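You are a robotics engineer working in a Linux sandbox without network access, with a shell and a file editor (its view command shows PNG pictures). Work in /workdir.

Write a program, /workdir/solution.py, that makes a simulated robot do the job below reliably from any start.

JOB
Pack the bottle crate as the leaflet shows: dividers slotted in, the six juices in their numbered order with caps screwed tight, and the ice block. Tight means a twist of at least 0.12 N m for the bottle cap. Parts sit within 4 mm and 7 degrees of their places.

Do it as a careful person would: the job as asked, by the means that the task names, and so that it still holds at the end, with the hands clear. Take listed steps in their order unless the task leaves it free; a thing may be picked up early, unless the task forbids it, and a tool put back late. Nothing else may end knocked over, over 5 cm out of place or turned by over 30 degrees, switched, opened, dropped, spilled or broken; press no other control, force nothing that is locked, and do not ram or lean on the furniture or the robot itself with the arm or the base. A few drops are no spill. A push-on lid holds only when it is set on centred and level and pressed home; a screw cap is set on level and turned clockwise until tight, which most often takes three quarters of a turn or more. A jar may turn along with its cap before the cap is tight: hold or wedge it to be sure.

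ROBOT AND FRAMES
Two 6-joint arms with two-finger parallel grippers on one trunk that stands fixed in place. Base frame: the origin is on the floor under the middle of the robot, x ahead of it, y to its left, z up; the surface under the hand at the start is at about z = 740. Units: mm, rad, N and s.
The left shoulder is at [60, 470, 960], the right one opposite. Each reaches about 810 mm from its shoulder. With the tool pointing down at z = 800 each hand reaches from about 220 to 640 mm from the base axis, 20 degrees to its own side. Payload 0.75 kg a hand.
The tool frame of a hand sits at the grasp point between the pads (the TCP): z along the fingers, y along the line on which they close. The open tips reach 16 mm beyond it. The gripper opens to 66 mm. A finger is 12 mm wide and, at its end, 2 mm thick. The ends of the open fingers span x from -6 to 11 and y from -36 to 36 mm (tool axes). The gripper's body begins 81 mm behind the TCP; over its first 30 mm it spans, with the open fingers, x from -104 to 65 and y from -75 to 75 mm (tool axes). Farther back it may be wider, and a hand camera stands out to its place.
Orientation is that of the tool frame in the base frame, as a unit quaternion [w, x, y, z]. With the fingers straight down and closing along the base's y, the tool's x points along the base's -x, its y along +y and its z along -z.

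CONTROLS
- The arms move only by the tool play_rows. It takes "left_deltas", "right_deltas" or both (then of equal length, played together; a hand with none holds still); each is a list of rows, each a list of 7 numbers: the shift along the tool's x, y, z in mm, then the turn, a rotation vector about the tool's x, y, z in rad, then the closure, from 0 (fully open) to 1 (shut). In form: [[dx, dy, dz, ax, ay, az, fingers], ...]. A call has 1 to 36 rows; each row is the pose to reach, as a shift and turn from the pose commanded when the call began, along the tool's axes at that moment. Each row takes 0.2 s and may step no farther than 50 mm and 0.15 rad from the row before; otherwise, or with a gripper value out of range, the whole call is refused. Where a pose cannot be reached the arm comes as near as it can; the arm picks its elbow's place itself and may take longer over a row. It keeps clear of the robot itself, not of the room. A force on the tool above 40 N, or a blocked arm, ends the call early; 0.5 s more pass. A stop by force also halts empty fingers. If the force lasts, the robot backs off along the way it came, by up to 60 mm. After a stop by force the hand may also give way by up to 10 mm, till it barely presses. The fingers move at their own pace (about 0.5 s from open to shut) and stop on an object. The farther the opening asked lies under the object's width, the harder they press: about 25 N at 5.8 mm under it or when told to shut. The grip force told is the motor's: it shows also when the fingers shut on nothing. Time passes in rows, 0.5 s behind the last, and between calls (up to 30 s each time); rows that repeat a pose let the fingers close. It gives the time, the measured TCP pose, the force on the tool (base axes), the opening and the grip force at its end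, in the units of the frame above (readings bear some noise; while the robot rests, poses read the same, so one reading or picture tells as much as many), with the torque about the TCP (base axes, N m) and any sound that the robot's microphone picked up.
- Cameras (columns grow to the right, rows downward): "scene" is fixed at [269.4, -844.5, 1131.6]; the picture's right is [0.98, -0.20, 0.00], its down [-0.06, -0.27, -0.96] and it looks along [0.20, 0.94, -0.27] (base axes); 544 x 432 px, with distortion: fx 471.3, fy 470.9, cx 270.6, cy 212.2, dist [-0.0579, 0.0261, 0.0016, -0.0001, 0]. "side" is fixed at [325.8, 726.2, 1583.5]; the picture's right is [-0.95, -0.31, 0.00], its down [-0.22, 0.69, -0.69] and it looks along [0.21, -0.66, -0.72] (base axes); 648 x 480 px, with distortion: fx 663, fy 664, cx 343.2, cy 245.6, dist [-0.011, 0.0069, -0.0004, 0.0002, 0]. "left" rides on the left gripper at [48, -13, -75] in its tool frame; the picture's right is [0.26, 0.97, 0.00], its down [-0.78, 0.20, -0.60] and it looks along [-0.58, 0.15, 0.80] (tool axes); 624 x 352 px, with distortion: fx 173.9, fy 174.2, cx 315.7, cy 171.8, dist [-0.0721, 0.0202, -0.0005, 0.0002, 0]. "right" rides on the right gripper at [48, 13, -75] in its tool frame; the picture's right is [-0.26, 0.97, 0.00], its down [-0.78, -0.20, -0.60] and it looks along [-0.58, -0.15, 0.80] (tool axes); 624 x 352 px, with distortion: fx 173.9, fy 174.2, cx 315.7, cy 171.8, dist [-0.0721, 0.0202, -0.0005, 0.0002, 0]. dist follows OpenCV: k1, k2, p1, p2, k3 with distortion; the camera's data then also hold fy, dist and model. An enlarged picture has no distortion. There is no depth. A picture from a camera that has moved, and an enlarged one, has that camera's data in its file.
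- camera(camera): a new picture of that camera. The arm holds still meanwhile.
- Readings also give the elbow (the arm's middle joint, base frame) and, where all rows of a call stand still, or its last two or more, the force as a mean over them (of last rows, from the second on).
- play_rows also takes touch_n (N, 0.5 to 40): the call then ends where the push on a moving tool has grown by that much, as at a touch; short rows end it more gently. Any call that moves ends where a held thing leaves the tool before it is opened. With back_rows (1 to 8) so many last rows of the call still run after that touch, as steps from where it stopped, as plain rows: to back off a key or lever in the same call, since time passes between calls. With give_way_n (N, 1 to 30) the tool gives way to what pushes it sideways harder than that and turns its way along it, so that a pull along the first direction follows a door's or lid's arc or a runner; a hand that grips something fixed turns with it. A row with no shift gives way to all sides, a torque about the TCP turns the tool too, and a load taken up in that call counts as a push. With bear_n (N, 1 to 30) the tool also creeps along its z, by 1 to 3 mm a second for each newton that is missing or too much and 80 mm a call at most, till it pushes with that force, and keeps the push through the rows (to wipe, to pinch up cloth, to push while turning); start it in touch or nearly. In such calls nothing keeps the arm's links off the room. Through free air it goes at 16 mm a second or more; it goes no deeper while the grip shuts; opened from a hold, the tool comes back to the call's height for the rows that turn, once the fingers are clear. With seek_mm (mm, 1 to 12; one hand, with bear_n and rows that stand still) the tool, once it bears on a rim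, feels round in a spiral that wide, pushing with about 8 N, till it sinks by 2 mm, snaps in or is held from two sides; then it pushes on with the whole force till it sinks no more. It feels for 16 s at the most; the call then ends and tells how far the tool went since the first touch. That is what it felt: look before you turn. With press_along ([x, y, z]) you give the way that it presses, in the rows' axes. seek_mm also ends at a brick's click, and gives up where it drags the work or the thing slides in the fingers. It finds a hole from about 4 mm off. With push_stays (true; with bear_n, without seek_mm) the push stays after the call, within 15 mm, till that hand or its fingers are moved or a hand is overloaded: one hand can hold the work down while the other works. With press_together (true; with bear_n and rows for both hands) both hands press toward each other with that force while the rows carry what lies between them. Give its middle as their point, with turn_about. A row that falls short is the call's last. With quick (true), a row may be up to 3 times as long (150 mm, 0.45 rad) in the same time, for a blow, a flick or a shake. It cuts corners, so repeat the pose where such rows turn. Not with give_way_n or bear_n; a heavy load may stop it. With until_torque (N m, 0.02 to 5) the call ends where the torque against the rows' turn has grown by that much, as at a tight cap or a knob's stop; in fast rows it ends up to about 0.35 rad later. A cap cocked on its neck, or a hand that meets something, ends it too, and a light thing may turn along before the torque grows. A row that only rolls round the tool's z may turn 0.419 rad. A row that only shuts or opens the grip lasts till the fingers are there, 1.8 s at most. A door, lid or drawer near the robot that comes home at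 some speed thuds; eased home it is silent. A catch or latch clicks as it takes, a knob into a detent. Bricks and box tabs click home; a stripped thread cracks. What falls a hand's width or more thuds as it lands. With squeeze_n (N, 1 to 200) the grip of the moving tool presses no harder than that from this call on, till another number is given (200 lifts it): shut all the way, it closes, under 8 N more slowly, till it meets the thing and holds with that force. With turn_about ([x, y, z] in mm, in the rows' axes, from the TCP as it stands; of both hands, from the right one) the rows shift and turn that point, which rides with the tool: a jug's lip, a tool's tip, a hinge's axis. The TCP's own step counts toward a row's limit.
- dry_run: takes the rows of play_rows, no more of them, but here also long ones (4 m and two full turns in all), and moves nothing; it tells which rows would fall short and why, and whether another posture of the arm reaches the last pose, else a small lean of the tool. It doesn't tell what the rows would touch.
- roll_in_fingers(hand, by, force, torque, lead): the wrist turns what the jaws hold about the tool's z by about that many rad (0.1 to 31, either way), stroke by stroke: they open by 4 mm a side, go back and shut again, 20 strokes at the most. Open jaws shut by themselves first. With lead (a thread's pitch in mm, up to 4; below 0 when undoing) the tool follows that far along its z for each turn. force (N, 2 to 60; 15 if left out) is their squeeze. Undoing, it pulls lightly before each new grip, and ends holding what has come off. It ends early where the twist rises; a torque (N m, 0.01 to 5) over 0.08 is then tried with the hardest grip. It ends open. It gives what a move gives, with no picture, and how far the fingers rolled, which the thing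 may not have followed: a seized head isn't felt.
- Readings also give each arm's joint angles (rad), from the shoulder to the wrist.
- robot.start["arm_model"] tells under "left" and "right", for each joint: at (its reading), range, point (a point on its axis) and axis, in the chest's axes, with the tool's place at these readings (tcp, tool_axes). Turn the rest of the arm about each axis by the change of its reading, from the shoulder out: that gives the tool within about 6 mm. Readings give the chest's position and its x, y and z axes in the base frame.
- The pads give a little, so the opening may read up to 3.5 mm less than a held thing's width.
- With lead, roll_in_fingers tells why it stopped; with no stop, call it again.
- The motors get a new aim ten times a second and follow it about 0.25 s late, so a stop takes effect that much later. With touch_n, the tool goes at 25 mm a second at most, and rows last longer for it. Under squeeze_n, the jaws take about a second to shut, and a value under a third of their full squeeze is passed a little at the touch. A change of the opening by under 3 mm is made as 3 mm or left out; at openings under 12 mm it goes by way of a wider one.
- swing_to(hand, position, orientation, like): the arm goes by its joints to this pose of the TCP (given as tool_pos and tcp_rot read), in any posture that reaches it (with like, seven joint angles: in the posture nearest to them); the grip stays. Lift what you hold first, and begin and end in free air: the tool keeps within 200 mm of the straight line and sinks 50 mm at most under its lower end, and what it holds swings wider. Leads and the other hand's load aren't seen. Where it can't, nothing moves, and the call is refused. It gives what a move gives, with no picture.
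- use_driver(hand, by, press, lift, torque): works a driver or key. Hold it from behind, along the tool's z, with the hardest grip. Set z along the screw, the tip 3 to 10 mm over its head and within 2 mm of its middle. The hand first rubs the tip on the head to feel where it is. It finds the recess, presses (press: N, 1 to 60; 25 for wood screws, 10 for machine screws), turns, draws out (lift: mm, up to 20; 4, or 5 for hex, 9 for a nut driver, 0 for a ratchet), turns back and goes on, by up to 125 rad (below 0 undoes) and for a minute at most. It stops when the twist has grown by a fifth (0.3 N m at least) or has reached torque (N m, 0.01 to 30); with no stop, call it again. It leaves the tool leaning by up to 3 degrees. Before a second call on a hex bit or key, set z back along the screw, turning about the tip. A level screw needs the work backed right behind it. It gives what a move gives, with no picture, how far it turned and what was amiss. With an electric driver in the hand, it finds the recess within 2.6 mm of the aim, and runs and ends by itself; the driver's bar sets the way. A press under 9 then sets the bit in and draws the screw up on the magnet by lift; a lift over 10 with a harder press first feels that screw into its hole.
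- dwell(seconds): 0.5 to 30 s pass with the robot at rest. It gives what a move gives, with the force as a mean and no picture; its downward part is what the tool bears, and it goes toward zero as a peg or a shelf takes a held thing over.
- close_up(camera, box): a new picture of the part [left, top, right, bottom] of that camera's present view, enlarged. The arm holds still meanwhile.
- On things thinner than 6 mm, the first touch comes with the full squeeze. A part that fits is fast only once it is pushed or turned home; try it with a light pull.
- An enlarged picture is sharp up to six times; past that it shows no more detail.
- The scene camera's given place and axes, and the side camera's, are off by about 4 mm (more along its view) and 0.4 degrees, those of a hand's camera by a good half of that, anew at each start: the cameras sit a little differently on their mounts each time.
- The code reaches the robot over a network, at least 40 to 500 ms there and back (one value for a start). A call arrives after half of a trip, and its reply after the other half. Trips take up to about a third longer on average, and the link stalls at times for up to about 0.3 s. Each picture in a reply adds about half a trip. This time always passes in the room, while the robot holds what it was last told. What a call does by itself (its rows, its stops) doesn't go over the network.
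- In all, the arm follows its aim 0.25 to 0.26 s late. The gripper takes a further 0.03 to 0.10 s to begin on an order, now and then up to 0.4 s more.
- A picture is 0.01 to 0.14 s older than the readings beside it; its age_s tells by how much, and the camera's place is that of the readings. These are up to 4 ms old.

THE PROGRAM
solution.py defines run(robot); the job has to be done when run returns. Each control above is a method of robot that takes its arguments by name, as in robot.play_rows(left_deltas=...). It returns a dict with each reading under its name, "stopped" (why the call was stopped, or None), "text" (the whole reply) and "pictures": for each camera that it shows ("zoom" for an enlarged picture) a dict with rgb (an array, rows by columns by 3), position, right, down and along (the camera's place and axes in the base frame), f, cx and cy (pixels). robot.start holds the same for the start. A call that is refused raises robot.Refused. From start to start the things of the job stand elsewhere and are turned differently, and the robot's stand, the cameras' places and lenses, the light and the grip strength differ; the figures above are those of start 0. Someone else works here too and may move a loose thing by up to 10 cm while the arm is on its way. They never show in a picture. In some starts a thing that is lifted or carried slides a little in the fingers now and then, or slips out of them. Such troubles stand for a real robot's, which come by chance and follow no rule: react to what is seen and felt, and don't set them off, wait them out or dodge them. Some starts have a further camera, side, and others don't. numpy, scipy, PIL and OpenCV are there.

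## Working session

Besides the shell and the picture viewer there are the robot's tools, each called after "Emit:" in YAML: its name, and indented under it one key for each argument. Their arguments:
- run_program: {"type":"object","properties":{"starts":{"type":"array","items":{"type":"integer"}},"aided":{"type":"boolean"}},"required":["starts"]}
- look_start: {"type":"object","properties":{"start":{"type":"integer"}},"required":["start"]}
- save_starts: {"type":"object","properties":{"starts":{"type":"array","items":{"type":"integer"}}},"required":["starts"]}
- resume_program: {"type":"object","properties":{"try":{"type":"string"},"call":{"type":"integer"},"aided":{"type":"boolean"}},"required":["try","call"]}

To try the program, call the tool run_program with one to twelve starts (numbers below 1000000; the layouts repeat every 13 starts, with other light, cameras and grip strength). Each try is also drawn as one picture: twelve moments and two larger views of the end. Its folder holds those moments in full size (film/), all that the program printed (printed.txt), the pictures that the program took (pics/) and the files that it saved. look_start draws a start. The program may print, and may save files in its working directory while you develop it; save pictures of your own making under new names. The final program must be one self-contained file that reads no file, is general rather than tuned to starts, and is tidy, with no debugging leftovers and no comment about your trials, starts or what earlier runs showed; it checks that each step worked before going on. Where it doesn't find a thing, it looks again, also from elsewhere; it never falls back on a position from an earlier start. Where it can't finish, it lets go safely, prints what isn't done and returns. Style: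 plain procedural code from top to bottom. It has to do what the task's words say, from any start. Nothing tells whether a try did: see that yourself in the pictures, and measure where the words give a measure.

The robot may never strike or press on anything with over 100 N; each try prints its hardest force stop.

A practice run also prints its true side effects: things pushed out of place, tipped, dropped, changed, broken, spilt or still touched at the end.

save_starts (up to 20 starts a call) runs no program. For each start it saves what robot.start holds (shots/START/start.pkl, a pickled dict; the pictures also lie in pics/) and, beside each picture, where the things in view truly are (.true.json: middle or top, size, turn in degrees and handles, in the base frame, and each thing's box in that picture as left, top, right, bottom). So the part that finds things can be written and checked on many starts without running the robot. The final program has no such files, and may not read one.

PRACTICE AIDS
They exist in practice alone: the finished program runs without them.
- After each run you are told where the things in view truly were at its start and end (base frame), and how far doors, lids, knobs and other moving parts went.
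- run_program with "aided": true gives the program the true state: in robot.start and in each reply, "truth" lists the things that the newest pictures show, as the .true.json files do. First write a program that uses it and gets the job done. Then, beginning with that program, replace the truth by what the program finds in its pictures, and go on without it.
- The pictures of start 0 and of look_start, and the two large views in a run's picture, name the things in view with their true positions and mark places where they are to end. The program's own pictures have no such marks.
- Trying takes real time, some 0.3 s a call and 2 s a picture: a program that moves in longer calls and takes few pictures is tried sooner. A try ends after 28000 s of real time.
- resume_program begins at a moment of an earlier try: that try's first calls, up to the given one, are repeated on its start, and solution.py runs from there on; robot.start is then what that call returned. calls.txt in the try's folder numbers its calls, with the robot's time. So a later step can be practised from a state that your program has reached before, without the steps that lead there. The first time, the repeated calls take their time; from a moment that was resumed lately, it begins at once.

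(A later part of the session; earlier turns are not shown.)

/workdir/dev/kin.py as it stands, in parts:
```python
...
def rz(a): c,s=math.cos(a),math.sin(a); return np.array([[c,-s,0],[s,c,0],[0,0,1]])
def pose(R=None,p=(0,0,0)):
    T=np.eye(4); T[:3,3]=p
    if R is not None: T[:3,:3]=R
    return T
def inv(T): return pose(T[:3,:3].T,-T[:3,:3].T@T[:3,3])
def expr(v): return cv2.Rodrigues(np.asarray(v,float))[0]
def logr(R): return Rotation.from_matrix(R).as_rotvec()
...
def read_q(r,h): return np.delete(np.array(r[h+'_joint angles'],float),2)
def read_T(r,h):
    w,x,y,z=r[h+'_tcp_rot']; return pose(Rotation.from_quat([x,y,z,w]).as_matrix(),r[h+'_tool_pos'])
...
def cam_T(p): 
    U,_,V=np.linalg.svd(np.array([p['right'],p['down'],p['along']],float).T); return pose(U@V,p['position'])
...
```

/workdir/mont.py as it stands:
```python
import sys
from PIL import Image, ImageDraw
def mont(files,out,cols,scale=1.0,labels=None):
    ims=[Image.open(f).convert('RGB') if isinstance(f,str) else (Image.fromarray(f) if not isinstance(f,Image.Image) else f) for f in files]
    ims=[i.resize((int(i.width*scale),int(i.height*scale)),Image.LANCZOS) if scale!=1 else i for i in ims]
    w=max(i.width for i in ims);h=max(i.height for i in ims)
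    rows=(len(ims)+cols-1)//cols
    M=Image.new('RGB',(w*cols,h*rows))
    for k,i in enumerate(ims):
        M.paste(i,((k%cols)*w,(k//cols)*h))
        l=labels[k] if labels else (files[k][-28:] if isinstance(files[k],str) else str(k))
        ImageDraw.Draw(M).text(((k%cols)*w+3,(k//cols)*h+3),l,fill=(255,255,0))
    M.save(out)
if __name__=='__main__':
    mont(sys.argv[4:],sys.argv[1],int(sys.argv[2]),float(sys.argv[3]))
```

Emit:
run_program:
  starts: [0,13]

```text
start 0: the program ran to its end; ended at 176 s after 163 calls; force stops 0; side effects: none; picture: runs/004_start0/film.png
truly, at the start (base frame, mm): bottle crate middle [534.0, 115.0, 773.0], turned -81.0 degrees; long divider middle [673.0, -109.0, 775.0], turned -97.0 degrees; short divider middle [601.0, -100.0, 775.0], turned -97.0 degrees; short divider middle [637.0, -104.0, 775.0], turned -97.0 degrees; ice block middle [375.0, 202.0, 784.0], turned 69.0 degrees; juice bottle middle [460.0, 304.0, 804.0], turned -113.0 degrees; juice bottle middle [659.0, 149.0, 804.0], turned -120.0 degrees; juice bottle middle [662.0, 376.0, 804.0], turned 92.0 degrees; juice bottle middle [623.0, 304.0, 804.0], turned -6.0 degrees; juice bottle middle [303.0, 249.0, 804.0], turned -87.0 degrees; juice bottle middle [552.0, 287.0, 804.0], turned -13.0 degrees; bottle cap middle [452.0, -168.0, 748.0], turned -1.0 degrees; bottle cap middle [372.0, -19.0, 748.0], turned 37.0 degrees; bottle cap middle [361.0, 62.0, 748.0], turned 12.0 degrees; bottle cap middle [678.0, -262.0, 748.0], turned -79.0 degrees; bottle cap middle [536.0, -217.0, 748.0], turned 158.0 degrees
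truly, at the end (base frame, mm): bottle crate middle [534.0, 115.0, 773.0], turned -81.0 degrees; long divider middle [673.0, -109.0, 775.0], turned -97.0 degrees; short divider middle [601.0, -100.0, 775.0], turned -97.0 degrees; short divider middle [637.0, -104.0, 775.0], turned -97.0 degrees; ice block middle [375.0, 202.0, 784.0], turned 69.0 degrees; juice bottle middle [460.0, 304.0, 804.0], turned -113.0 degrees; juice bottle middle [659.0, 149.0, 804.0], turned -120.0 degrees; juice bottle middle [662.0, 376.0, 804.0], turned 92.0 degrees; juice bottle middle [623.0, 304.0, 804.0], turned -6.0 degrees; juice bottle middle [303.0, 249.0, 804.0], turned -87.0 degrees; juice bottle middle [552.0, 287.0, 804.0], turned -13.0 degrees; bottle cap middle [452.0, -168.0, 748.0], turned -1.0 degrees; bottle cap middle [372.0, -19.0, 748.0], turned 37.0 degrees; bottle cap middle [361.0, 62.0, 748.0], turned 12.0 degrees; bottle cap middle [678.0, -262.0, 748.0], turned -79.0 degrees; bottle cap middle [536.0, -217.0, 748.0], turned 158.0 degrees
67.2, 961.5] err [ -2.4   1.3 -26.1] [-2.4  1.1  0.2] F [5.2, 9.2, 0.1] M [-0.02, 0.03, 0.01] w 66.0 g 0.0 []
 t 102.0 pos [369.5, 5.9, 937.2] err [ -2.1  -0.4 -18.9] [-2.   0.7  0. ] F [1.8, 5.4, -2.4] M [-0.12, 0.01, -0.11] w 66.0 g 0.1 []
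 t 105.2 pos [452.4, 24.3, 939.1] err [ -1.9  -3.  -10.5] [-1.   0.9 -0.2] F [-4.1, -5.4, -0.7] M [0.08, -0.14, 0.0] w 66.0 g 0.0 []
 t 108.4 pos [424.8, 67.4, 972.0] err [ -0.6  -1.1 -11.2] [-1.   0.6 -0. ] F [-4.7, -8.9, -2.1] M [0.13, -0.01, 0.04] w 66.0 g 0.1 []
 t 111.7 pos [463.6, -16.4, 962.1] err [ -1.3   0.2 -24.2] [-1.8  1.6  0. ] F [5.9, 5.1, -0.2] M [-0.11, 0.05, 0.06] w 66.0 g 0.1 []
 t 114.7 pos [459.7, 49.0, 958.6] err [ -0.2  -2.2 -11.5] [-1.2  0.9 -0.2] F [-3.0, -4.4, 0.1] M [-0.06, 0.11, -0.03] w 66.0 g 0.1 []
 t 117.6 pos [404.4, 82.6, 941.6] err [ -2.6  -0.5 -11.1] [-0.9  0.8  0.2] F [1.1, 2.9, 2.3] M [-0.1, 0.09, -0.05] w 66.0 g 0.1 []
 t 121.0 pos [474.9, -3.8, 922.2] err [ -0.7  -2.8 -24.9] [-2.1  1.7 -0.2] F [6.0, 5.5, -1.4] M [-0.1, 0.06, 0.07] w 66.0 g 0.0 []
 t 124.5 pos [493.9, -43.4, 942.5] err [ -1.4  -0.3 -24. ] [-1.7  1.6  0.1] F [3.5, 3.2, -2.5] M [0.02, -0.17, -0.09] w 66.0 g 0.0 []
 t 128.5 pos [479.8, 54.1, 932.9] err [ -0.1  -2.7 -13.2] [-1.1  0.7 -0.3] F [3.1, 2.9, 1.4] M [-0.11, 0.15, -0.01] w 66.0 g 0.1 []
 t 131.8 pos [555.7, -73.1, 916.1] err [  0.6  -2.8 -27.4] [-1.6  2.1 -0.5] F [10.1, 4.1, -0.9] M [-0.07, -0.1, -0.11] w 66.0 g 0.1 []
 t 135.0 pos [483.8, -54.7, 943.8] err [ -1.   -1.2 -22.1] [-1.3  2.   0.2] F [6.3, 4.7, -0.7] M [0.01, 0.14, 0.05] w 66.0 g 0.1 []
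 t 139.4 pos [414.9, 61.8, 981.1] err [  0.1  -2.  -11. ] [-0.8  0.6  0.1] F [-4.4, -7.5, -2.5] M [0.16, -0.02, 0.07] w 66.0 g 0.1 []
 t 142.9 pos [446.9, 24.5, 979.7] err [ -0.6   0.6 -25.5] [-2.   1.6  0.1] F [4.8, 6.6, -0.2] M [-0.03, -0.05, -0.01] w 66.0 g 0.1 []
 t 146.2 pos [422.0, 73.4, 932.5] err [-0.5 -1.4 -8.3] [-0.9  0.7  0.1] F [0.0, 0.2, 1.7] M [-0.1, 0.09, -0.1] w 66.0 g 0.0 []
 t 149.4 pos [442.4, 17.9, 922.1] err [ -1.4  -2.2 -24.4] [-2.1  1.5 -0.3] F [3.4, 6.0, -1.8] M [-0.15, 0.05, 0.01] w 66.0 g 0.0 []
 t 152.7 pos [536.0, -42.3, 939.3] err [ -0.4  -2.7 -11.1] [-1.   1.  -0.2] F [-8.0, -5.1, -0.1] M [-0.03, -0.14, -0.1] w 66.0 g 0.2 []
 t 156.8 pos [357.8, 50.4, 942.8] err [ -0.5  -2.1 -23.5] [-2.1  1.  -0.3] F [2.9, 8.3, -0.5] M [-0.1, 0.06, -0.09] w 66.0 g 0.1 []
 t 159.6 pos [389.3, 70.0, 971.9] err [ -1.5  -1.  -10.2] [-0.8  0.5 -0. ] F [-3.9, -8.4, -1.1] M [0.12, -0.08, 0.03] w 66.0 g 0.1 []

start 13: the program ran to its end; ended at 162 s after 163 calls; force stops 0; side effects: none; picture: runs/004_start13/film.png
truly, at the start (base frame, mm): bottle crate middle [534.0, 115.0, 773.0], turned -81.0 degrees; long divider middle [673.0, -109.0, 775.0], turned -97.0 degrees; short divider middle [601.0, -100.0, 775.0], turned -97.0 degrees; short divider middle [637.0, -104.0, 775.0], turned -97.0 degrees; ice block middle [375.0, 202.0, 784.0], turned 69.0 degrees; juice bottle middle [460.0, 304.0, 804.0], turned -113.0 degrees; juice bottle middle [659.0, 149.0, 804.0], turned -120.0 degrees; juice bottle middle [662.0, 376.0, 804.0], turned 92.0 degrees; juice bottle middle [623.0, 304.0, 804.0], turned -6.0 degrees; juice bottle middle [303.0, 249.0, 804.0], turned -87.0 degrees; juice bottle middle [552.0, 287.0, 804.0],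 turned -13.0 degrees; bottle cap middle [452.0, -168.0, 748.0], turned -1.0 degrees; bottle cap middle [372.0, -19.0, 748.0], turned 37.0 degrees; bottle cap middle [361.0, 62.0, 748.0], turned 12.0 degrees; bottle cap middle [678.0, -262.0, 748.0], turned -79.0 degrees; bottle cap middle [536.0, -217.0, 748.0], turned 158.0 degrees
truly, at the end (base frame, mm): bottle crate middle [534.0, 115.0, 773.0], turned -81.0 degrees; long divider middle [673.0, -109.0, 775.0], turned -97.0 degrees; short divider middle [601.0, -100.0, 775.0], turned -97.0 degrees; short divider middle [637.0, -104.0, 775.0], turned -97.0 degrees; ice block middle [375.0, 202.0, 784.0], turned 69.0 degrees; juice bottle middle [460.0, 304.0, 804.0], turned -113.0 degrees; juice bottle middle [659.0, 149.0, 804.0], turned -120.0 degrees; juice bottle middle [662.0, 376.0, 804.0], turned 92.0 degrees; juice bottle middle [623.0, 304.0, 804.0], turned -6.0 degrees; juice bottle middle [303.0, 249.0, 804.0], turned -87.0 degrees; juice bottle middle [552.0, 287.0, 804.0], turned -13.0 degrees; bottle cap middle [452.0, -168.0, 748.0], turned -1.0 degrees; bottle cap middle [372.0, -19.0, 748.0], turned 37.0 degrees; bottle cap middle [361.0, 62.0, 748.0], turned 12.0 degrees; bottle cap middle [678.0, -262.0, 748.0], turned -79.0 degrees; bottle cap middle [536.0, -217.0, 748.0], turned 158.0 degrees
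 960.6] err [ -2.    0.1 -26.8] [-2.4  1.2  0.1] F [4.4, 11.0, 1.5] M [-0.11, 0.14, -0.07] w 66.0 g 0.0 []
 t 95.1 pos [369.3, 6.4, 936.4] err [ -1.8  -0.3 -19.6] [-2.   1.1  0.2] F [3.0, 5.4, -0.7] M [-0.1, 0.06, -0.14] w 66.0 g 0.0 []
 t 98.0 pos [451.3, 24.9, 939.2] err [ -2.7  -2.8 -10.5] [-1.1  0.6 -0. ] F [-4.6, -4.5, -0.2] M [0.1, -0.14, 0.01] w 66.0 g 0.1 []
 t 100.9 pos [424.3, 67.5, 972.4] err [ -0.7  -1.5 -10.8] [-0.9  0.7  0. ] F [-4.3, -8.6, -1.7] M [0.16, -0.04, 0.05] w 66.0 g 0.1 []
 t 103.9 pos [463.4, -16.6, 962.5] err [ -1.3  -0.5 -24.2] [-2.1  1.8  0.1] F [4.5, 3.8, 0.0] M [-0.06, -0.01, 0.02] w 66.0 g 0.1 []
 t 106.7 pos [457.8, 50.5, 958.7] err [ -1.7  -1.  -11.4] [-0.6  1.  -0.3] F [-6.0, -8.0, -1.8] M [0.17, -0.04, -0.03] w 66.0 g 0.1 []
 t 109.4 pos [405.3, 83.2, 945.0] err [-1.3 -0.2 -7.5] [-0.7  0.4  0.3] F [-0.6, -1.5, 0.7] M [0.04, 0.06, 0.03] w 66.0 g 0.1 []
 t 112.5 pos [473.2, -3.1, 921.8] err [ -1.8  -2.2 -25.3] [-1.9  1.8  0.1] F [6.2, 5.3, -1.0] M [-0.12, 0.07, 0.03] w 66.0 g 0.1 []
 t 115.7 pos [493.6, -44.1, 942.2] err [ -1.4  -0.5 -24. ] [-1.6  1.8  0.1] F [3.4, 3.2, -1.1] M [0.02, -0.16, -0.04] w 66.0 g 0.2 []
 t 119.3 pos [478.6, 55.9, 934.6] err [ -0.8  -1.2 -11.5] [-1.1  0.8  0.4] F [-5.6, -6.8, -1.1] M [0.16, -0.07, 0.02] w 66.0 g 0.1 []
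 t 122.5 pos [554.6, -73.1, 915.6] err [  0.1  -2.8 -28.1] [-1.6  2.3 -0.4] F [11.4, 5.7, -1.6] M [-0.03, -0.07, -0.09] w 66.0 g 0.1 []
 t 125.3 pos [482.7, -54.1, 943.5] err [ -1.5  -0.6 -22.3] [-1.5  1.9  0. ] F [5.8, 4.2, -1.0] M [-0.01, 0.15, 0.03] w 66.0 g 0.0 []
 t 129.5 pos [414.5, 62.7, 982.4] err [ -0.4  -1.6 -10. ] [-1.   0.6 -0. ] F [-4.2, -8.2, -1.7] M [0.15, -0.03, 0.07] w 66.0 g 0.1 []
 t 132.8 pos [445.9, 24.8, 978.8] err [ -1.    0.6 -26.4] [-2.   1.6  0.2] F [7.5, 10.5, 1.6] M [-0.1, 0.05, 0.0] w 66.0 g 0.1 []
 t 135.8 pos [421.4, 73.6, 929.9] err [ -0.9  -1.8 -11. ] [-1.   0.8  0.1] F [1.0, 1.8, 1.3] M [-0.08, 0.1, -0.07] w 66.0 g 0.0 []
 t 138.8 pos [441.4, 18.2, 922.0] err [ -1.9  -2.1 -24.5] [-2.2  1.7 -0.1] F [5.1, 5.9, -1.5] M [-0.15, 0.09, -0.01] w 66.0 g 0.1 []
 t 141.8 pos [534.6, -42.1, 939.2] err [ -1.2  -2.4 -11.2] [-1.1  1.  -0.3] F [-7.0, -4.7, -1.4] M [0.04, -0.16, -0.11] w 66.0 g 0.0 []
 t 145.6 pos [357.5, 52.0, 942.4] err [ -0.5  -1.1 -23.8] [-2.5  1.2 -0.2] F [3.1, 7.3, -0.8] M [-0.03, 0.06, -0.04] w 66.0 g 0.1 []
 t 148.3 pos [389.3, 70.1, 971.4] err [ -1.1  -1.4 -10.6] [-0.9  0.4 -0.1] F [-3.5, -8.1, -1.7] M [0.08, -0.12, 0.08] w 66.0 g 0.1 []
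```

```bash
cd /workdir; ls -l --time-style=full-iso runs/*/printed.txt runs/*/solution.py; python3 mont.py m.png 4 0.75 $(ls runs/004_start0/pics/*zoom.png | head -44 | awk 'NR%3==0')
```

```text
-rw-r--r-- 1 agent agent 1332 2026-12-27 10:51:05.638483256 +0000 runs/002_start0/printed.txt
-rw-r--r-- 1 agent agent  630 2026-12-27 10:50:47.782575336 +0000 runs/002_start0/solution.py
-rw-r--r-- 1 agent agent 6546 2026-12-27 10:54:31.446483256 +0000 runs/003_start0/printed.txt
-rw-r--r-- 1 agent agent 1082 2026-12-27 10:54:08.270213357 +0000 runs/003_start0/solution.py
-rw-r--r-- 1 agent agent 5767 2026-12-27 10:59:31.466483256 +0000 runs/004_start0/printed.txt
-rw-r--r-- 1 agent agent 1397 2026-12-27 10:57:01.653301708 +0000 runs/004_start0/solution.py
-rw-r--r-- 1 agent agent 5771 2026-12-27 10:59:27.386483256 +0000 runs/004_start13/printed.txt
-rw-r--r-- 1 agent agent 1397 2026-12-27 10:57:01.096381262 +0000 runs/004_start13/solution.py
```

View /workdir/m.png

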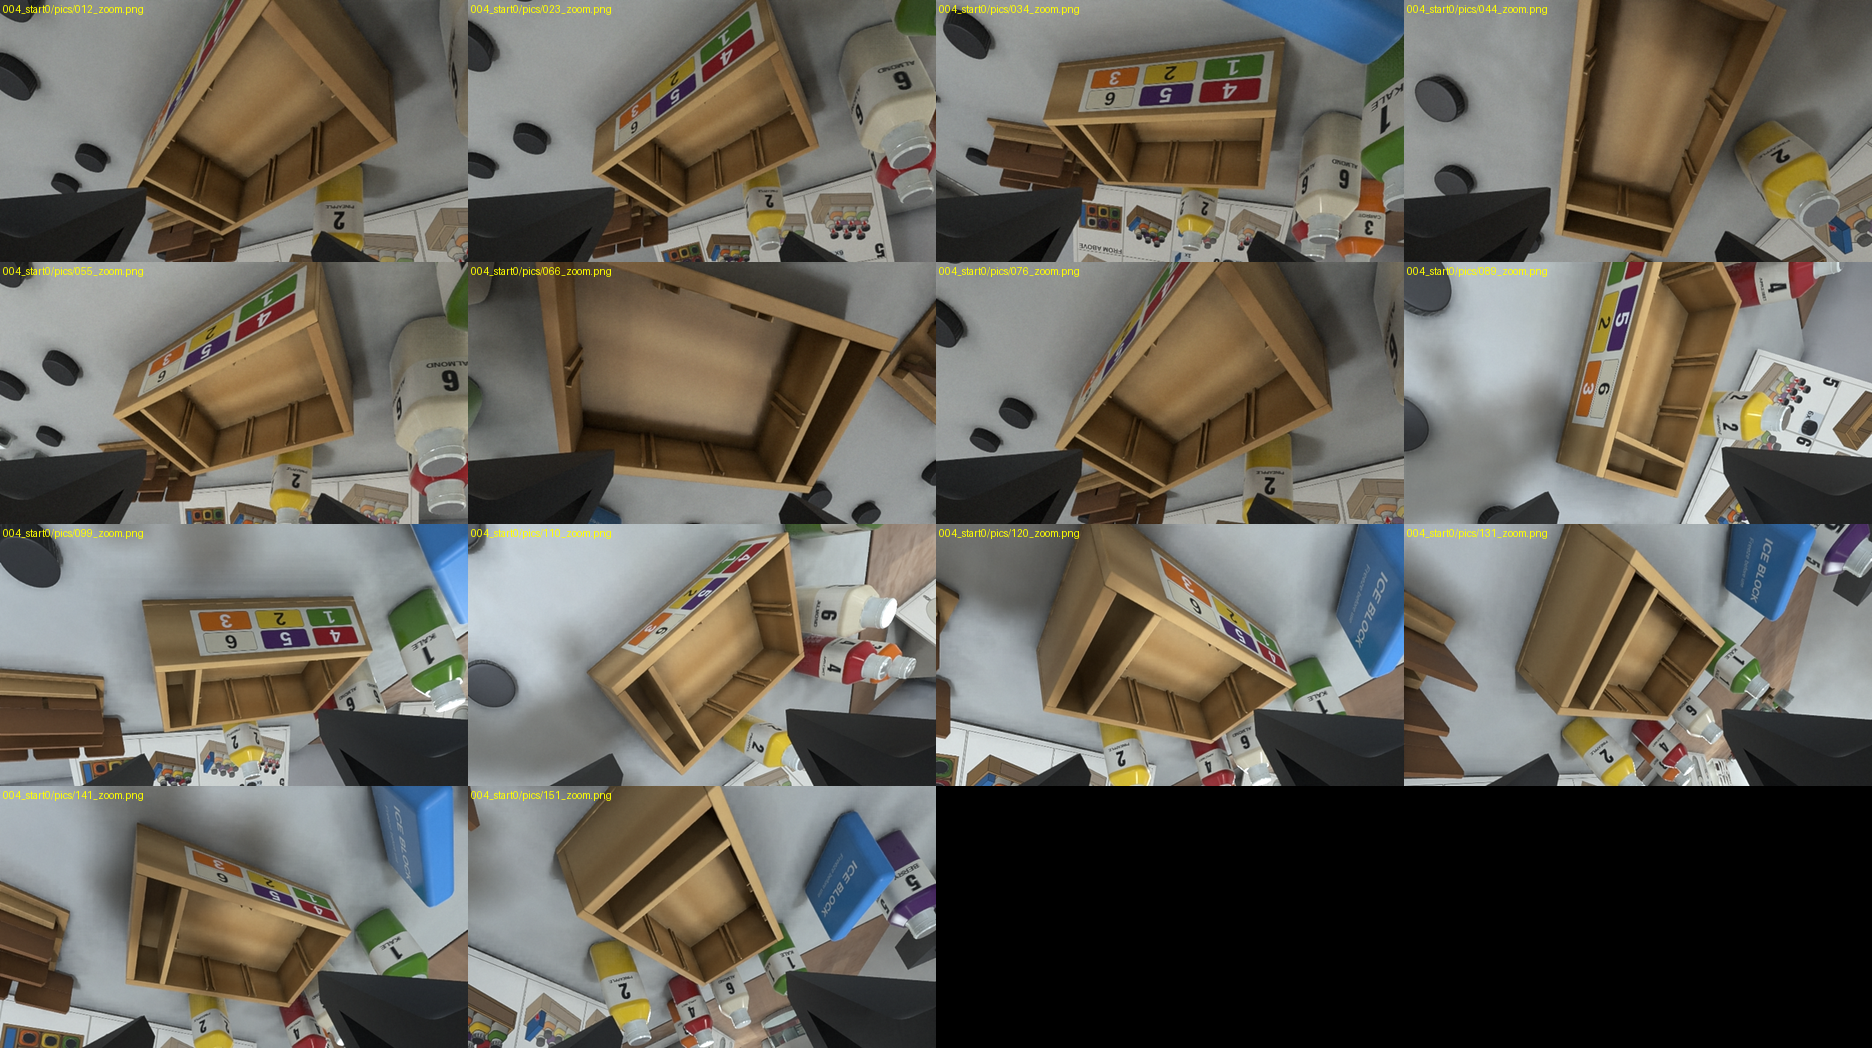

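```bash
cd /workdir; ls runs/004_start0/pics/*.png | tail -22 | xargs -n1 basename | tr '\n' ' '; python3 mont.py m.png 3 1 $(ls runs/004_start0/pics/*.png | tail -22 | head -6)  $(ls runs/004_start0/pics/*.png | tail -10 | head -6 | tail -6)
```

```text
161_left.png 162_zoom.png 165_left.png 166_zoom.png 168_left.png 169_zoom.png 171_right.png 172_zoom.png 174_right.png 175_zoom.png 178_right.png 179_zoom.png 180_zoom.png 181_zoom.png 182_zoom.png 183_zoom.png 184_zoom.png 185_zoom.png 186_zoom.png 187_zoom.png 188_zoom.png 189_zoom.png 
```

View /workdir/m.png

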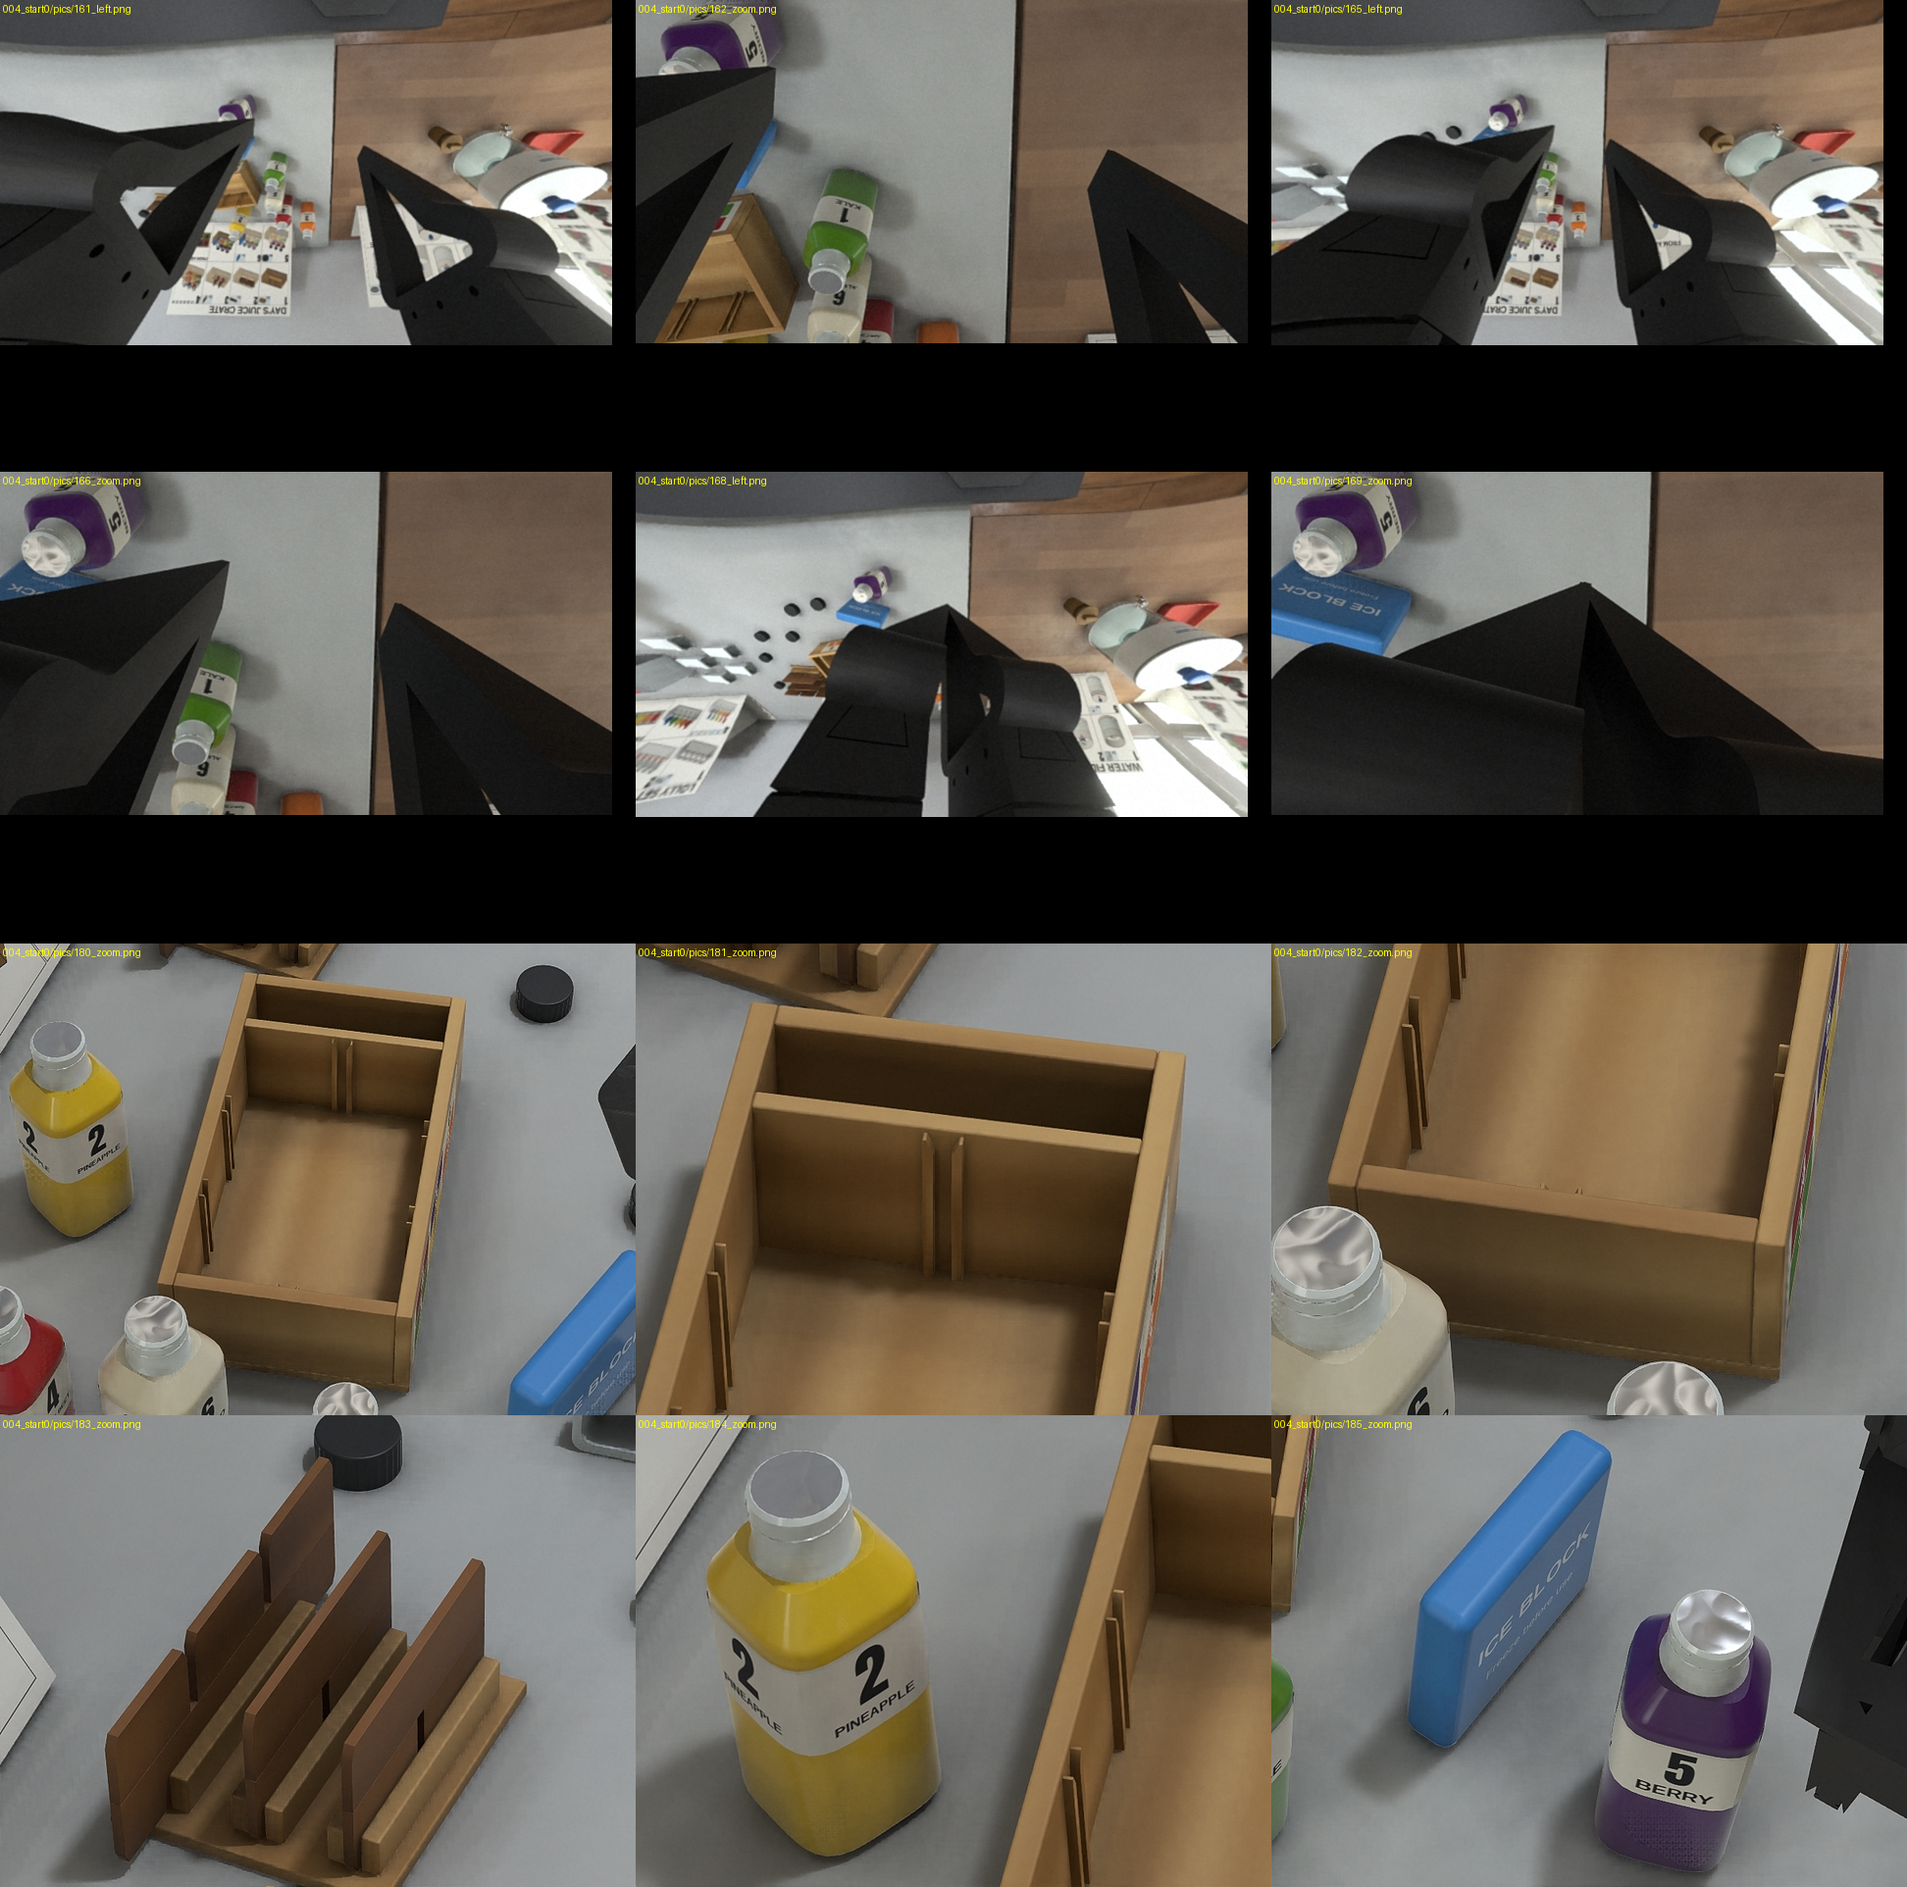

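```bash
cd /workdir/dev && cat > vis0.py <<'E'
from kin import *
def apply(T,P): return P@T[:3,:3].T+T[:3,3]
def pix(p,Y):
    x=Y[...,:2]/np.maximum(Y[...,2:],1e-3)
    if 'dist' in p:
        k=p['dist']; r2=np.minimum((x**2).sum(-1,keepdims=True),8); x=x*(1+k[0]*r2+k[1]*r2*r2)
    return x*p['f']+[p['cx'],p['cy']]
def sample(segs,step):
    P=[];D=[];I=[]
    for i,(a,b) in enumerate(segs):
        a=np.array(a,float);b=np.array(b,float);L=np.linalg.norm(b-a);n=max(1,int(L/step))
        P.append(a+(np.arange(n)[:,None]+.5)/n*(b-a));D.append(np.tile((b-a)/L,(n,1)));I.append(np.full(n,i))
    return np.vstack(P),np.vstack(D),np.concatenate(I)
def hidden(P,eye,boxes,m=0.3):
    d=eye-P; d=np.where(np.abs(d)<1e-9,1e-9,d); out=np.zeros(len(P),bool)
    for lo,hi in boxes:
        a=(np.array(lo)+m-P)/d;b=(np.array(hi)-m-P)/d
        t0=np.minimum(a,b).max(1);t1=np.maximum(a,b).min(1)
        out|=(t1>np.maximum(t0,0))&(t0<1)
    return out
def prep(p):
    if 'L' not in p:
        L=np.log(cv2.GaussianBlur(p['rgb'].astype(np.float32),(0,0),0.8)+25)
        p['L']=L; p['gx']=cv2.Sobel(L,cv2.CV_32F,1,0)/8; p['gy']=cv2.Sobel(L,cv2.CV_32F,0,1)/8
    return p
def look(img,U): return cv2.remap(img,U[...,0].astype(np.float32),U[...,1].astype(np.float32),cv2.INTER_LINEAR,borderValue=0)
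def match(p,u,n,reach):
    s=np.arange(-reach,reach+.01,0.5); U=u[:,None]+s[None,:,None]*n[:,None]
    gx=look(p['gx'],U);gy=look(p['gy'],U)
    a=np.linalg.norm(gx*n[:,None,:1]+gy*n[:,None,1:],axis=2); b=np.linalg.norm(gy*n[:,None,:1]-gx*n[:,None,1:],axis=2)
    g=np.maximum(a-b,0)
    pk=np.zeros_like(g,bool); pk[:,1:-1]=(a[:,1:-1]>=a[:,:-2])&(a[:,1:-1]>a[:,2:])
    sc=np.where(pk,np.minimum(g,0.06+0.1*g),0)*np.exp(-0.5*(s/(0.7*reach))**2)
    j=np.clip(sc.argmax(1),1,len(s)-2); i=np.arange(len(u))
    den=a[i,j-1]-2*a[i,j]+a[i,j+1]
    off=np.clip(0.5*(a[i,j-1]-a[i,j+1])/np.minimum(den,-1e-9),-1,1)
    return s[j]+0.5*off,np.where(pk[i,j],g[i,j],0)
def project(p,T,P,D):
    Y=apply(T,P);u=pix(p,Y);t=pix(p,Y+0.5*D@T[:3,:3].T)-u;t/=np.linalg.norm(t,axis=1,keepdims=True)+1e-9
    H,W=p['rgb'].shape[:2]
    ok=(Y[:,2]>20)&(u[:,0]>3)&(u[:,0]<W-4)&(u[:,1]>3)&(u[:,1]<H-4)
    return Y,u,np.c_[-t[:,1],t[:,0]],ok
def fit(p,T,P,D,boxes,reaches=(12,12,8,8,5,5,3,3,2,2)):
    prep(p)
    for reach in reaches:
        Y,u,n,ok=project(p,T,P,D); ok&=~hidden(P,inv(T)[:3,3],boxes)
        idx=np.flatnonzero(ok);Y,u,n=Y[ok],u[ok],n[ok]
        e,g=match(p,u,n,reach); c=Y.mean(0)
        G=np.c_[n,-(n*Y[:,:2]).sum(1)/Y[:,2]]*p['f']/Y[:,2:]
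        J=np.c_[G,np.cross(Y-c,G)]; w0=np.clip((g-0.008)/0.02,0,1); x=np.zeros(6)
        for k in range(6):
            r=e-J@x; w=w0/(1+(r/(reach*(0.5 if k<2 else 0.2)))**2)**2
            x=np.linalg.solve((J.T*w)@J+np.diag([.02]*3+[300]*3),(J.T*w)@e)
        T=pose(None,c+x[:3])@pose(expr(x[3:]))@pose(None,-c)@T
    r=e-J@x
    return T,dict(score=(w0*(np.abs(r)<1)).mean(),idx=idx,r=r,w=w,G=G,u=u,n=n)
def coarse(p,T,P,D,boxes,rng=70):
    prep(p);H,W=p['rgb'].shape[:2];k=4
    maps=[]
    for a in np.arange(8)*math.pi/8:
        g=np.linalg.norm(p['gx']*math.cos(a)+p['gy']*math.sin(a),axis=2)-np.linalg.norm(p['gy']*math.cos(a)-p['gx']*math.sin(a),axis=2)
        g=cv2.dilate(np.clip(g,0,0.06),np.ones((5,5)));maps.append(np.pad(cv2.GaussianBlur(g,(0,0),2)[::k,::k],rng//k+1))
    best=[];m=rng//k;c=apply(T,P).mean(0)
    for a in np.radians([-6,-4,-2,0,2,4,6]):
      for sc in (0.96,1,1.04):
        Ta=pose(None,c*(sc-1))@pose(expr(a*c/np.linalg.norm(c)))@T
        Y,u,n,ok=project(p,Ta,P,D);ok&=~hidden(P,inv(Ta)[:3,3],boxes)
        b=np.round(np.arctan2(n[:,1],n[:,0])/(math.pi/8)).astype(int)%8;S=np.zeros((2*m+1,2*m+1))
        for (x,y),i in zip(np.round(u[ok]/k).astype(int),b[ok]): S+=maps[i][y+1:y+2*m+2,x+1:x+2*m+2]
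        y,x=np.unravel_index(S.argmax(),S.shape)
        u0=pix(p,c);u1=u0+k*np.array([x-m,y-m]);v=np.append((u1-[p['cx'],p['cy']])/p['f'],1)
        best.append((S.max()/ok.sum(),pose(expr(np.cross(c/np.linalg.norm(c),v/np.linalg.norm(v))))@Ta))
    return [b[1] for b in sorted(best,key=lambda b:-b[0])]
def draw(p,T,P,D,boxes,img=None,col=(0,255,0),s=1):
    if img is None: img=cv2.resize(p['rgb'],None,fx=s,fy=s,interpolation=cv2.INTER_CUBIC)
    Y,u,n,ok=project(p,T,P,D);ok&=~hidden(P,inv(T)[:3,3],boxes)
    for x,y in ((u[ok]+.5)*s-.5).round().astype(int): img[y,x]=col
    return img
def crate_model(px0=67,px1=72):
    S=[];N=[]
    def add(n,a,b): S.append((a,b));N.append(n)
    for s in(-1,1):
        add('topy',(-104,62*s,66),(104,62*s,66));add('topyi',(-96,54*s,66),(96,54*s,66))
        add('topx%d'%s,(106*s,-60,66),(106*s,60,66));add('topxi%d'%s,(98*s,-52,66),(98*s,52,66))
        add('boty',(-104,62*s,0),(104,62*s,0));add('botx%d'%s,(106*s,-60,0),(106*s,60,0))
        for t in(-1,1): add('vert',(106*s,62*t,2),(106*s,62*t,64))
    add('p0',(px0,-52,66),(px0,52,66));add('p1',(px1,-52,66),(px1,52,66))
    B=[((-106,-62,0),(106,-54,66)),((-106,54,0),(106,62,66)),((-106,-62,0),(-98,62,66)),((98,-62,0),(106,62,66)),((px0,-62,0),(px1,62,66)),((-106,-62,0),(106,62,6))]
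    return S,N,B
E
cat > fit1.py <<'E'
from vis0 import *
import sys; sys.path.append('..')
from mont import mont
np.set_printoptions(precision=2,suppress=True,linewidth=150)
S,N,B=crate_model();P,D,I=sample(S,3)
W=pose(rz(math.radians(-81)),[534,115,740])
for run in ('004_start0','004_start13'):
    L=pickle.load(open(f'../runs/{run}/log.pkl','rb'));ims=[];out=[]
    for l in L[:44]:
        p=l['pic'];T0=inv(cam_T(p))@W
        T,f=max([fit(p,T,P,D,B) for T in coarse(p,T0,P[::2],D[::2],B)[:4]],key=lambda x:x[1]['score'])
        h=l['cam'];Ct=W@inv(T);Tr=read_T(l['r'],h);Tt=Ct@inv(cam_T(p))@Tr
        E=inv(Tr)@Tt
        if run.endswith('t0') or len(out)%4==0: print(h[0],'%.2f'%f['score'],read_q(l['r'],h),'dp',(Tt-Tr)[:3,3].round(1),'rot w',np.degrees(logr(Tt[:3,:3]@Tr[:3,:3].T)).round(1),'rot t',np.degrees(logr(E[:3,:3])).round(1))
        ims.append(draw(p,T,P,D,B));out.append(dict(h=h,q=read_q(l['r'],h),Tr=Tr,Ct=Ct,C=inv(Tr)@cam_T(p),score=f['score'],cmd=l['cmd'][h],T=T,F=l['r'][h+'_contact_force'],M=l['r'][h+'_moment']))
    pickle.dump(out,open(run+'.pkl','wb'))
    if run.endswith('t0'): mont(ims[::8],'../m.png',3)
E
time python3 fit1.py
```

```text
l 0.93 [ 0.68 -0.14  2.37 -0.4   0.12  0.44] dp [-2.9 -0.2  3.3] rot w [0.4 0.1 0.3] rot t [-0.4  0.3 -0. ]
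l 0.95 [ 0.61  0.73  0.81  0.05  1.49 -1.39] dp [2.1 0.7 2.8] rot w [-0.2  0.4 -0.1] rot t [ 0.3 -0.3  0. ]
l 0.92 [ 0.45  0.25  1.83  0.53  0.62 -0.91] dp [-2.   1.2  1.8] rot w [ 0.1 -0.3  0.1] rot t [-0.3 -0.1  0.1]
l 0.80 [0.58 0.9  0.55 0.09 1.63 0.1 ] dp [-1.4  1.7  2.2] rot w [-0.1 -0.2 -0. ] rot t [ 0.  -0.3  0.1]
l 0.87 [ 0.93  0.61  1.26 -0.55  1.17  1.4 ] dp [-2.2  0.4  2.4] rot w [-0.1  0.2 -0.1] rot t [0.  0.2 0.1]
l 0.94 [ 0.83  0.04  1.93 -0.4   0.68  0.34] dp [-1.4 -0.2  4. ] rot w [0.3 0.2 0.2] rot t [-0.1  0.4 -0.1]
l 0.87 [ 0.79  0.57  0.97 -0.19  1.45  0.83] dp [-2.   2.   3.2] rot w [-0.2  0.1 -0.1] rot t [0.2 0.1 0.1]
l 0.93 [ 0.22  0.33  1.64  0.71  1.02 -2.01] dp [-0.2  1.7  1.5] rot w [-0.2 -0.2 -0.1] rot t [-0.2 -0.2  0.1]
l 0.96 [ 1.01  0.02  2.15  2.13 -0.58 -1.66] dp [-2.9 -3.6  3.9] rot w [0.6 0.3 0.5] rot t [-0.6  0.4 -0. ]
l 0.93 [ 0.39  0.46  1.24  0.38  1.26 -0.77] dp [-1.2  1.6  2.4] rot w [ 0.  -0.2  0.1] rot t [-0.2 -0.1 -0. ]
l 0.90 [ 0.68  0.67  0.81 -0.05  1.53  0.34] dp [-2.4  0.4  2.8] rot w [ 0.2 -0.2  0. ] rot t [-0.2 -0.1 -0. ]
l 0.86 [ 0.62  0.72  0.79  0.04  1.51 -0.76] dp [-0.9 -0.3  2.9] rot w [ 0.3 -0.2  0.2] rot t [-0.3  0.3 -0.1]
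l 0.77 [ 0.64  0.96  0.45  0.01  1.67 -0.11] dp [-1.3  1.9  2.1] rot w [-0.2 -0.3 -0.1] rot t [-0.  -0.4  0.1]
l 0.84 [ 1.06  0.52  1.28 -0.61  1.29  0.64] dp [-1.1 -1.6  3.4] rot w [0.3 0.1 0.3] rot t [-0.3  0.4 -0.1]
l 0.94 [ 0.66  0.04  1.98 -0.03  0.53  0.05] dp [-2.2 -0.2  3.4] rot w [0.4 0.2 0.3] rot t [-0.3  0.4 -0.1]
l 0.95 [ 0.34  0.11  1.97  0.75  0.66 -0.09] dp [-3.2 -0.3  2.9] rot w [ 0.4 -0.1  0.1] rot t [-0.4 -0.1  0.1]
l 0.89 [ 0.66  0.86  0.5  -0.02  1.71  0.29] dp [-1.7  1.   2.6] rot w [-0.1 -0.2 -0.1] rot t [-0.  -0.2  0.1]
l 0.81 [ 0.53  0.76  0.86  0.21  1.45 -2.51] dp [1.4 0.2 2.3] rot w [-0.4  0.3 -0.1] rot t [-0.3 -0.4  0. ]
l 0.93 [ 0.72  0.67  0.74 -0.09  1.63  0.56] dp [-2.2  1.1  2.5] rot w [-0.1 -0.2 -0.1] rot t [ 0.1 -0.2  0.1]
l 0.87 [ 0.85  0.49  1.24 -0.32  1.23  0.06] dp [-0.7 -0.6  3.8] rot w [0.3 0.3 0.2] rot t [-0.   0.5 -0.1]
l 0.90 [ 0.5   0.25  1.8   0.4   0.62 -0.69] dp [-1.6  1.2  1.9] rot w [ 0.1 -0.2  0.1] rot t [-0.2 -0.1  0. ]
l 0.79 [0.59 0.63 1.07 0.07 1.25 0.79] dp [ 0.4 -1.5  3.5] rot w [ 0.6  1.1 -0. ] rot t [-0.8  0.9 -0.1]
r 0.91 [ 0.86  0.64  1.09  0.09  0.83 -0.15] dp [ 0.7 -4.5  5.1] rot w [ 2.9  3.2 -3. ] rot t [-2.  -0.6  4.9]
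r 0.92 [ 0.97  0.42  1.66 -0.49  0.29  1.96] dp [ 4.5 -7.3  5.1] rot w [ 2.3  3.5 -4.1] rot t [0.8 0.1 5.8]
r 0.90 [ 0.93  1.03  0.37 -0.09  1.27  0.19] dp [-1.5 -2.6  3.8] rot w [ 2.5  3.1 -2.3] rot t [-2.5  0.6  3.8]
r 0.88 [ 1.15  0.8   0.77 -0.47  1.22  0.24] dp [-2.7 -3.   0.3] rot w [ 2.2  3.2 -2.7] rot t [-2.4  1.2  4. ]
r 0.86 [ 1.12  0.41  1.64 -0.82  0.53  1.11] dp [ 1.7 -8.2  0.5] rot w [ 2.6  3.2 -3.7] rot t [-0.1  1.3  5.4]
r 0.92 [ 0.92  0.62  1.17 -0.07  0.73  0.55] dp [ 0.9 -4.   5. ] rot w [ 2.5  3.3 -3.3] rot t [-1.1  0.9  5.1]
r 0.90 [ 1.07  0.92  0.48 -0.32  1.34  0.65] dp [-2.1 -1.3  1.8] rot w [ 2.2  3.1 -2.3] rot t [-1.7  2.   3.6]
r 0.92 [0.77 0.55 1.22 0.3  0.83 0.65] dp [ 2.8 -3.3  8.2] rot w [ 2.6  3.2 -3.1] rot t [-1.5  1.   4.8]
r 0.92 [ 0.95  0.88  0.59 -0.12  1.22  0.25] dp [-1.5 -2.2  3.7] rot w [ 2.4  3.2 -2.4] rot t [-2.4  0.8  3.9]
r 0.88 [ 1.16  0.9   0.68 -0.55  1.2   0.41] dp [-1.8 -3.9 -1.1] rot w [ 2.4  3.2 -2.6] rot t [-2.2  1.5  4. ]
r 0.91 [ 0.78  0.62  1.24  0.32  0.69 -0.51] dp [ 2.6 -5.6  6.3] rot w [ 3.   3.2 -3.3] rot t [-1.4 -1.2  5.1]
r 0.91 [ 0.65  0.59  1.25  0.57  0.82 -2.  ] dp [ 3.8 -6.5  7. ] rot w [ 3.2  3.1 -2.9] rot t [ 1.4 -2.2  4.7]
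r 0.89 [ 0.91  0.99  0.46 -0.05  1.22  0.11] dp [-1.5 -2.8  4.3] rot w [ 2.5  3.1 -2.4] rot t [-2.5  0.3  3.9]
r 0.90 [ 0.45  0.96  0.72  0.84  1.29 -0.78] dp [ 5.1 -6.1 12.5] rot w [ 2.7  2.9 -2.5] rot t [-1.8 -2.6  3.5]
r 0.92 [ 0.63  0.53  1.37  0.66  0.78 -1.03] dp [ 4.1 -6.1  8.7] rot w [ 3.1  3.1 -3.3] rot t [-0.7 -2.2  4.9]
r 0.96 [ 1.08  0.78  0.73 -0.33  1.2   1.73] dp [-0.4 -3.   1.9] rot w [ 2.2  3.3 -2.5] rot t [0.9 2.4 3.9]
r 0.91 [ 0.92  0.72  0.81 -0.04  1.17  0.09] dp [-1.3 -3.5  4.3] rot w [ 2.8  3.1 -2.4] rot t [-2.7  0.1  4. ]
r 0.87 [ 1.11  0.83  0.83 -0.52  1.04  1.28] dp [ 0.  -5.5 -1.2] rot w [ 2.7  3.  -2.7] rot t [-0.5  2.2  4.3]
r 0.90 [ 0.93  0.59  1.31 -0.14  0.61  0.21] dp [ 1.6 -6.   3.3] rot w [ 2.9  3.2 -3.4] rot t [-1.4  0.1  5.3]
r 0.91 [ 0.55  0.85  0.8   0.69  1.18 -1.04] dp [ 3.4 -5.9 10.3] rot w [ 3.   3.1 -2.4] rot t [-1.2 -3.   3.8]
r 0.88 [ 1.23  0.6   1.25 -0.74  0.92  1.22] dp [ 0.3 -6.5 -1.4] rot w [ 2.3  3.2 -3.2] rot t [-0.3  2.3  4.6]
r 0.91 [ 1.16  0.77  0.8  -0.5   1.19  0.85] dp [-1.8 -3.3 -0.6] rot w [ 2.3  3.1 -2.6] rot t [-1.3  2.2  3.9]
l 0.91 [ 0.69 -0.14  2.37 -0.47  0.12  0.51] dp [-3.7 -2.1  5.3] rot w [0.2 0.1 0.7] rot t [-0.6  0.2 -0.5]
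l 0.85 [ 0.93  0.61  1.26 -0.55  1.16  1.4 ] dp [-0.8 -0.8  4. ] rot w [-0.1 -0.   0.4] rot t [-0.1  0.  -0.4]
l 0.95 [ 1.    0.02  2.15  2.13 -0.58 -1.67] dp [-2.8 -6.2  6. ] rot w [0.4 0.2 0.9] rot t [-0.9  0.3 -0.4]
l 0.80 [ 0.63  0.96  0.45  0.01  1.68 -0.11] dp [-0.2 -2.2  4. ] rot w [0.1 0.1 0.6] rot t [-0.   0.1 -0.6]
l 0.83 [ 0.66  0.87  0.49 -0.03  1.71  0.29] dp [-1.  -1.1  3.6] rot w [-0.1 -0.4  0.4] rot t [-0.1 -0.4 -0.4]
l 0.85 [ 0.5   0.25  1.8   0.4   0.62 -0.69] dp [-2.5 -0.6  3.4] rot w [-0.2 -0.2  0.5] rot t [-0.3 -0.3 -0.4]
r 0.92 [ 0.94  1.07  0.3  -0.09  1.32  0.19] dp [-2.7 -4.4  1.2] rot w [ 2.3  3.6 -2. ] rot t [-2.8  1.1  3.6]
r 0.90 [ 1.07  0.92  0.48 -0.32  1.34  0.66] dp [-3.5 -2.8 -0.6] rot w [ 2.1  3.7 -2.2] rot t [-1.9  2.6  3.6]
r 0.92 [ 0.78  0.62  1.25  0.33  0.68 -0.52] dp [ 2.5 -7.3  3.7] rot w [ 2.6  3.6 -3.1] rot t [-1.7 -0.7  5.1]
r 0.93 [ 0.64  0.53  1.37  0.65  0.77 -1.02] dp [ 4.3 -7.4  5.8] rot w [ 2.6  3.4 -3.1] rot t [-1.  -1.7  4.9]
r 0.90 [ 0.93  0.59  1.31 -0.13  0.61  0.2 ] dp [ 0.7 -7.7  0.4] rot w [ 2.6  3.8 -3.2] rot t [-1.7  0.7  5.3]
real	0m34.684s
user	0m30.499s
sys	0m4.276s
```

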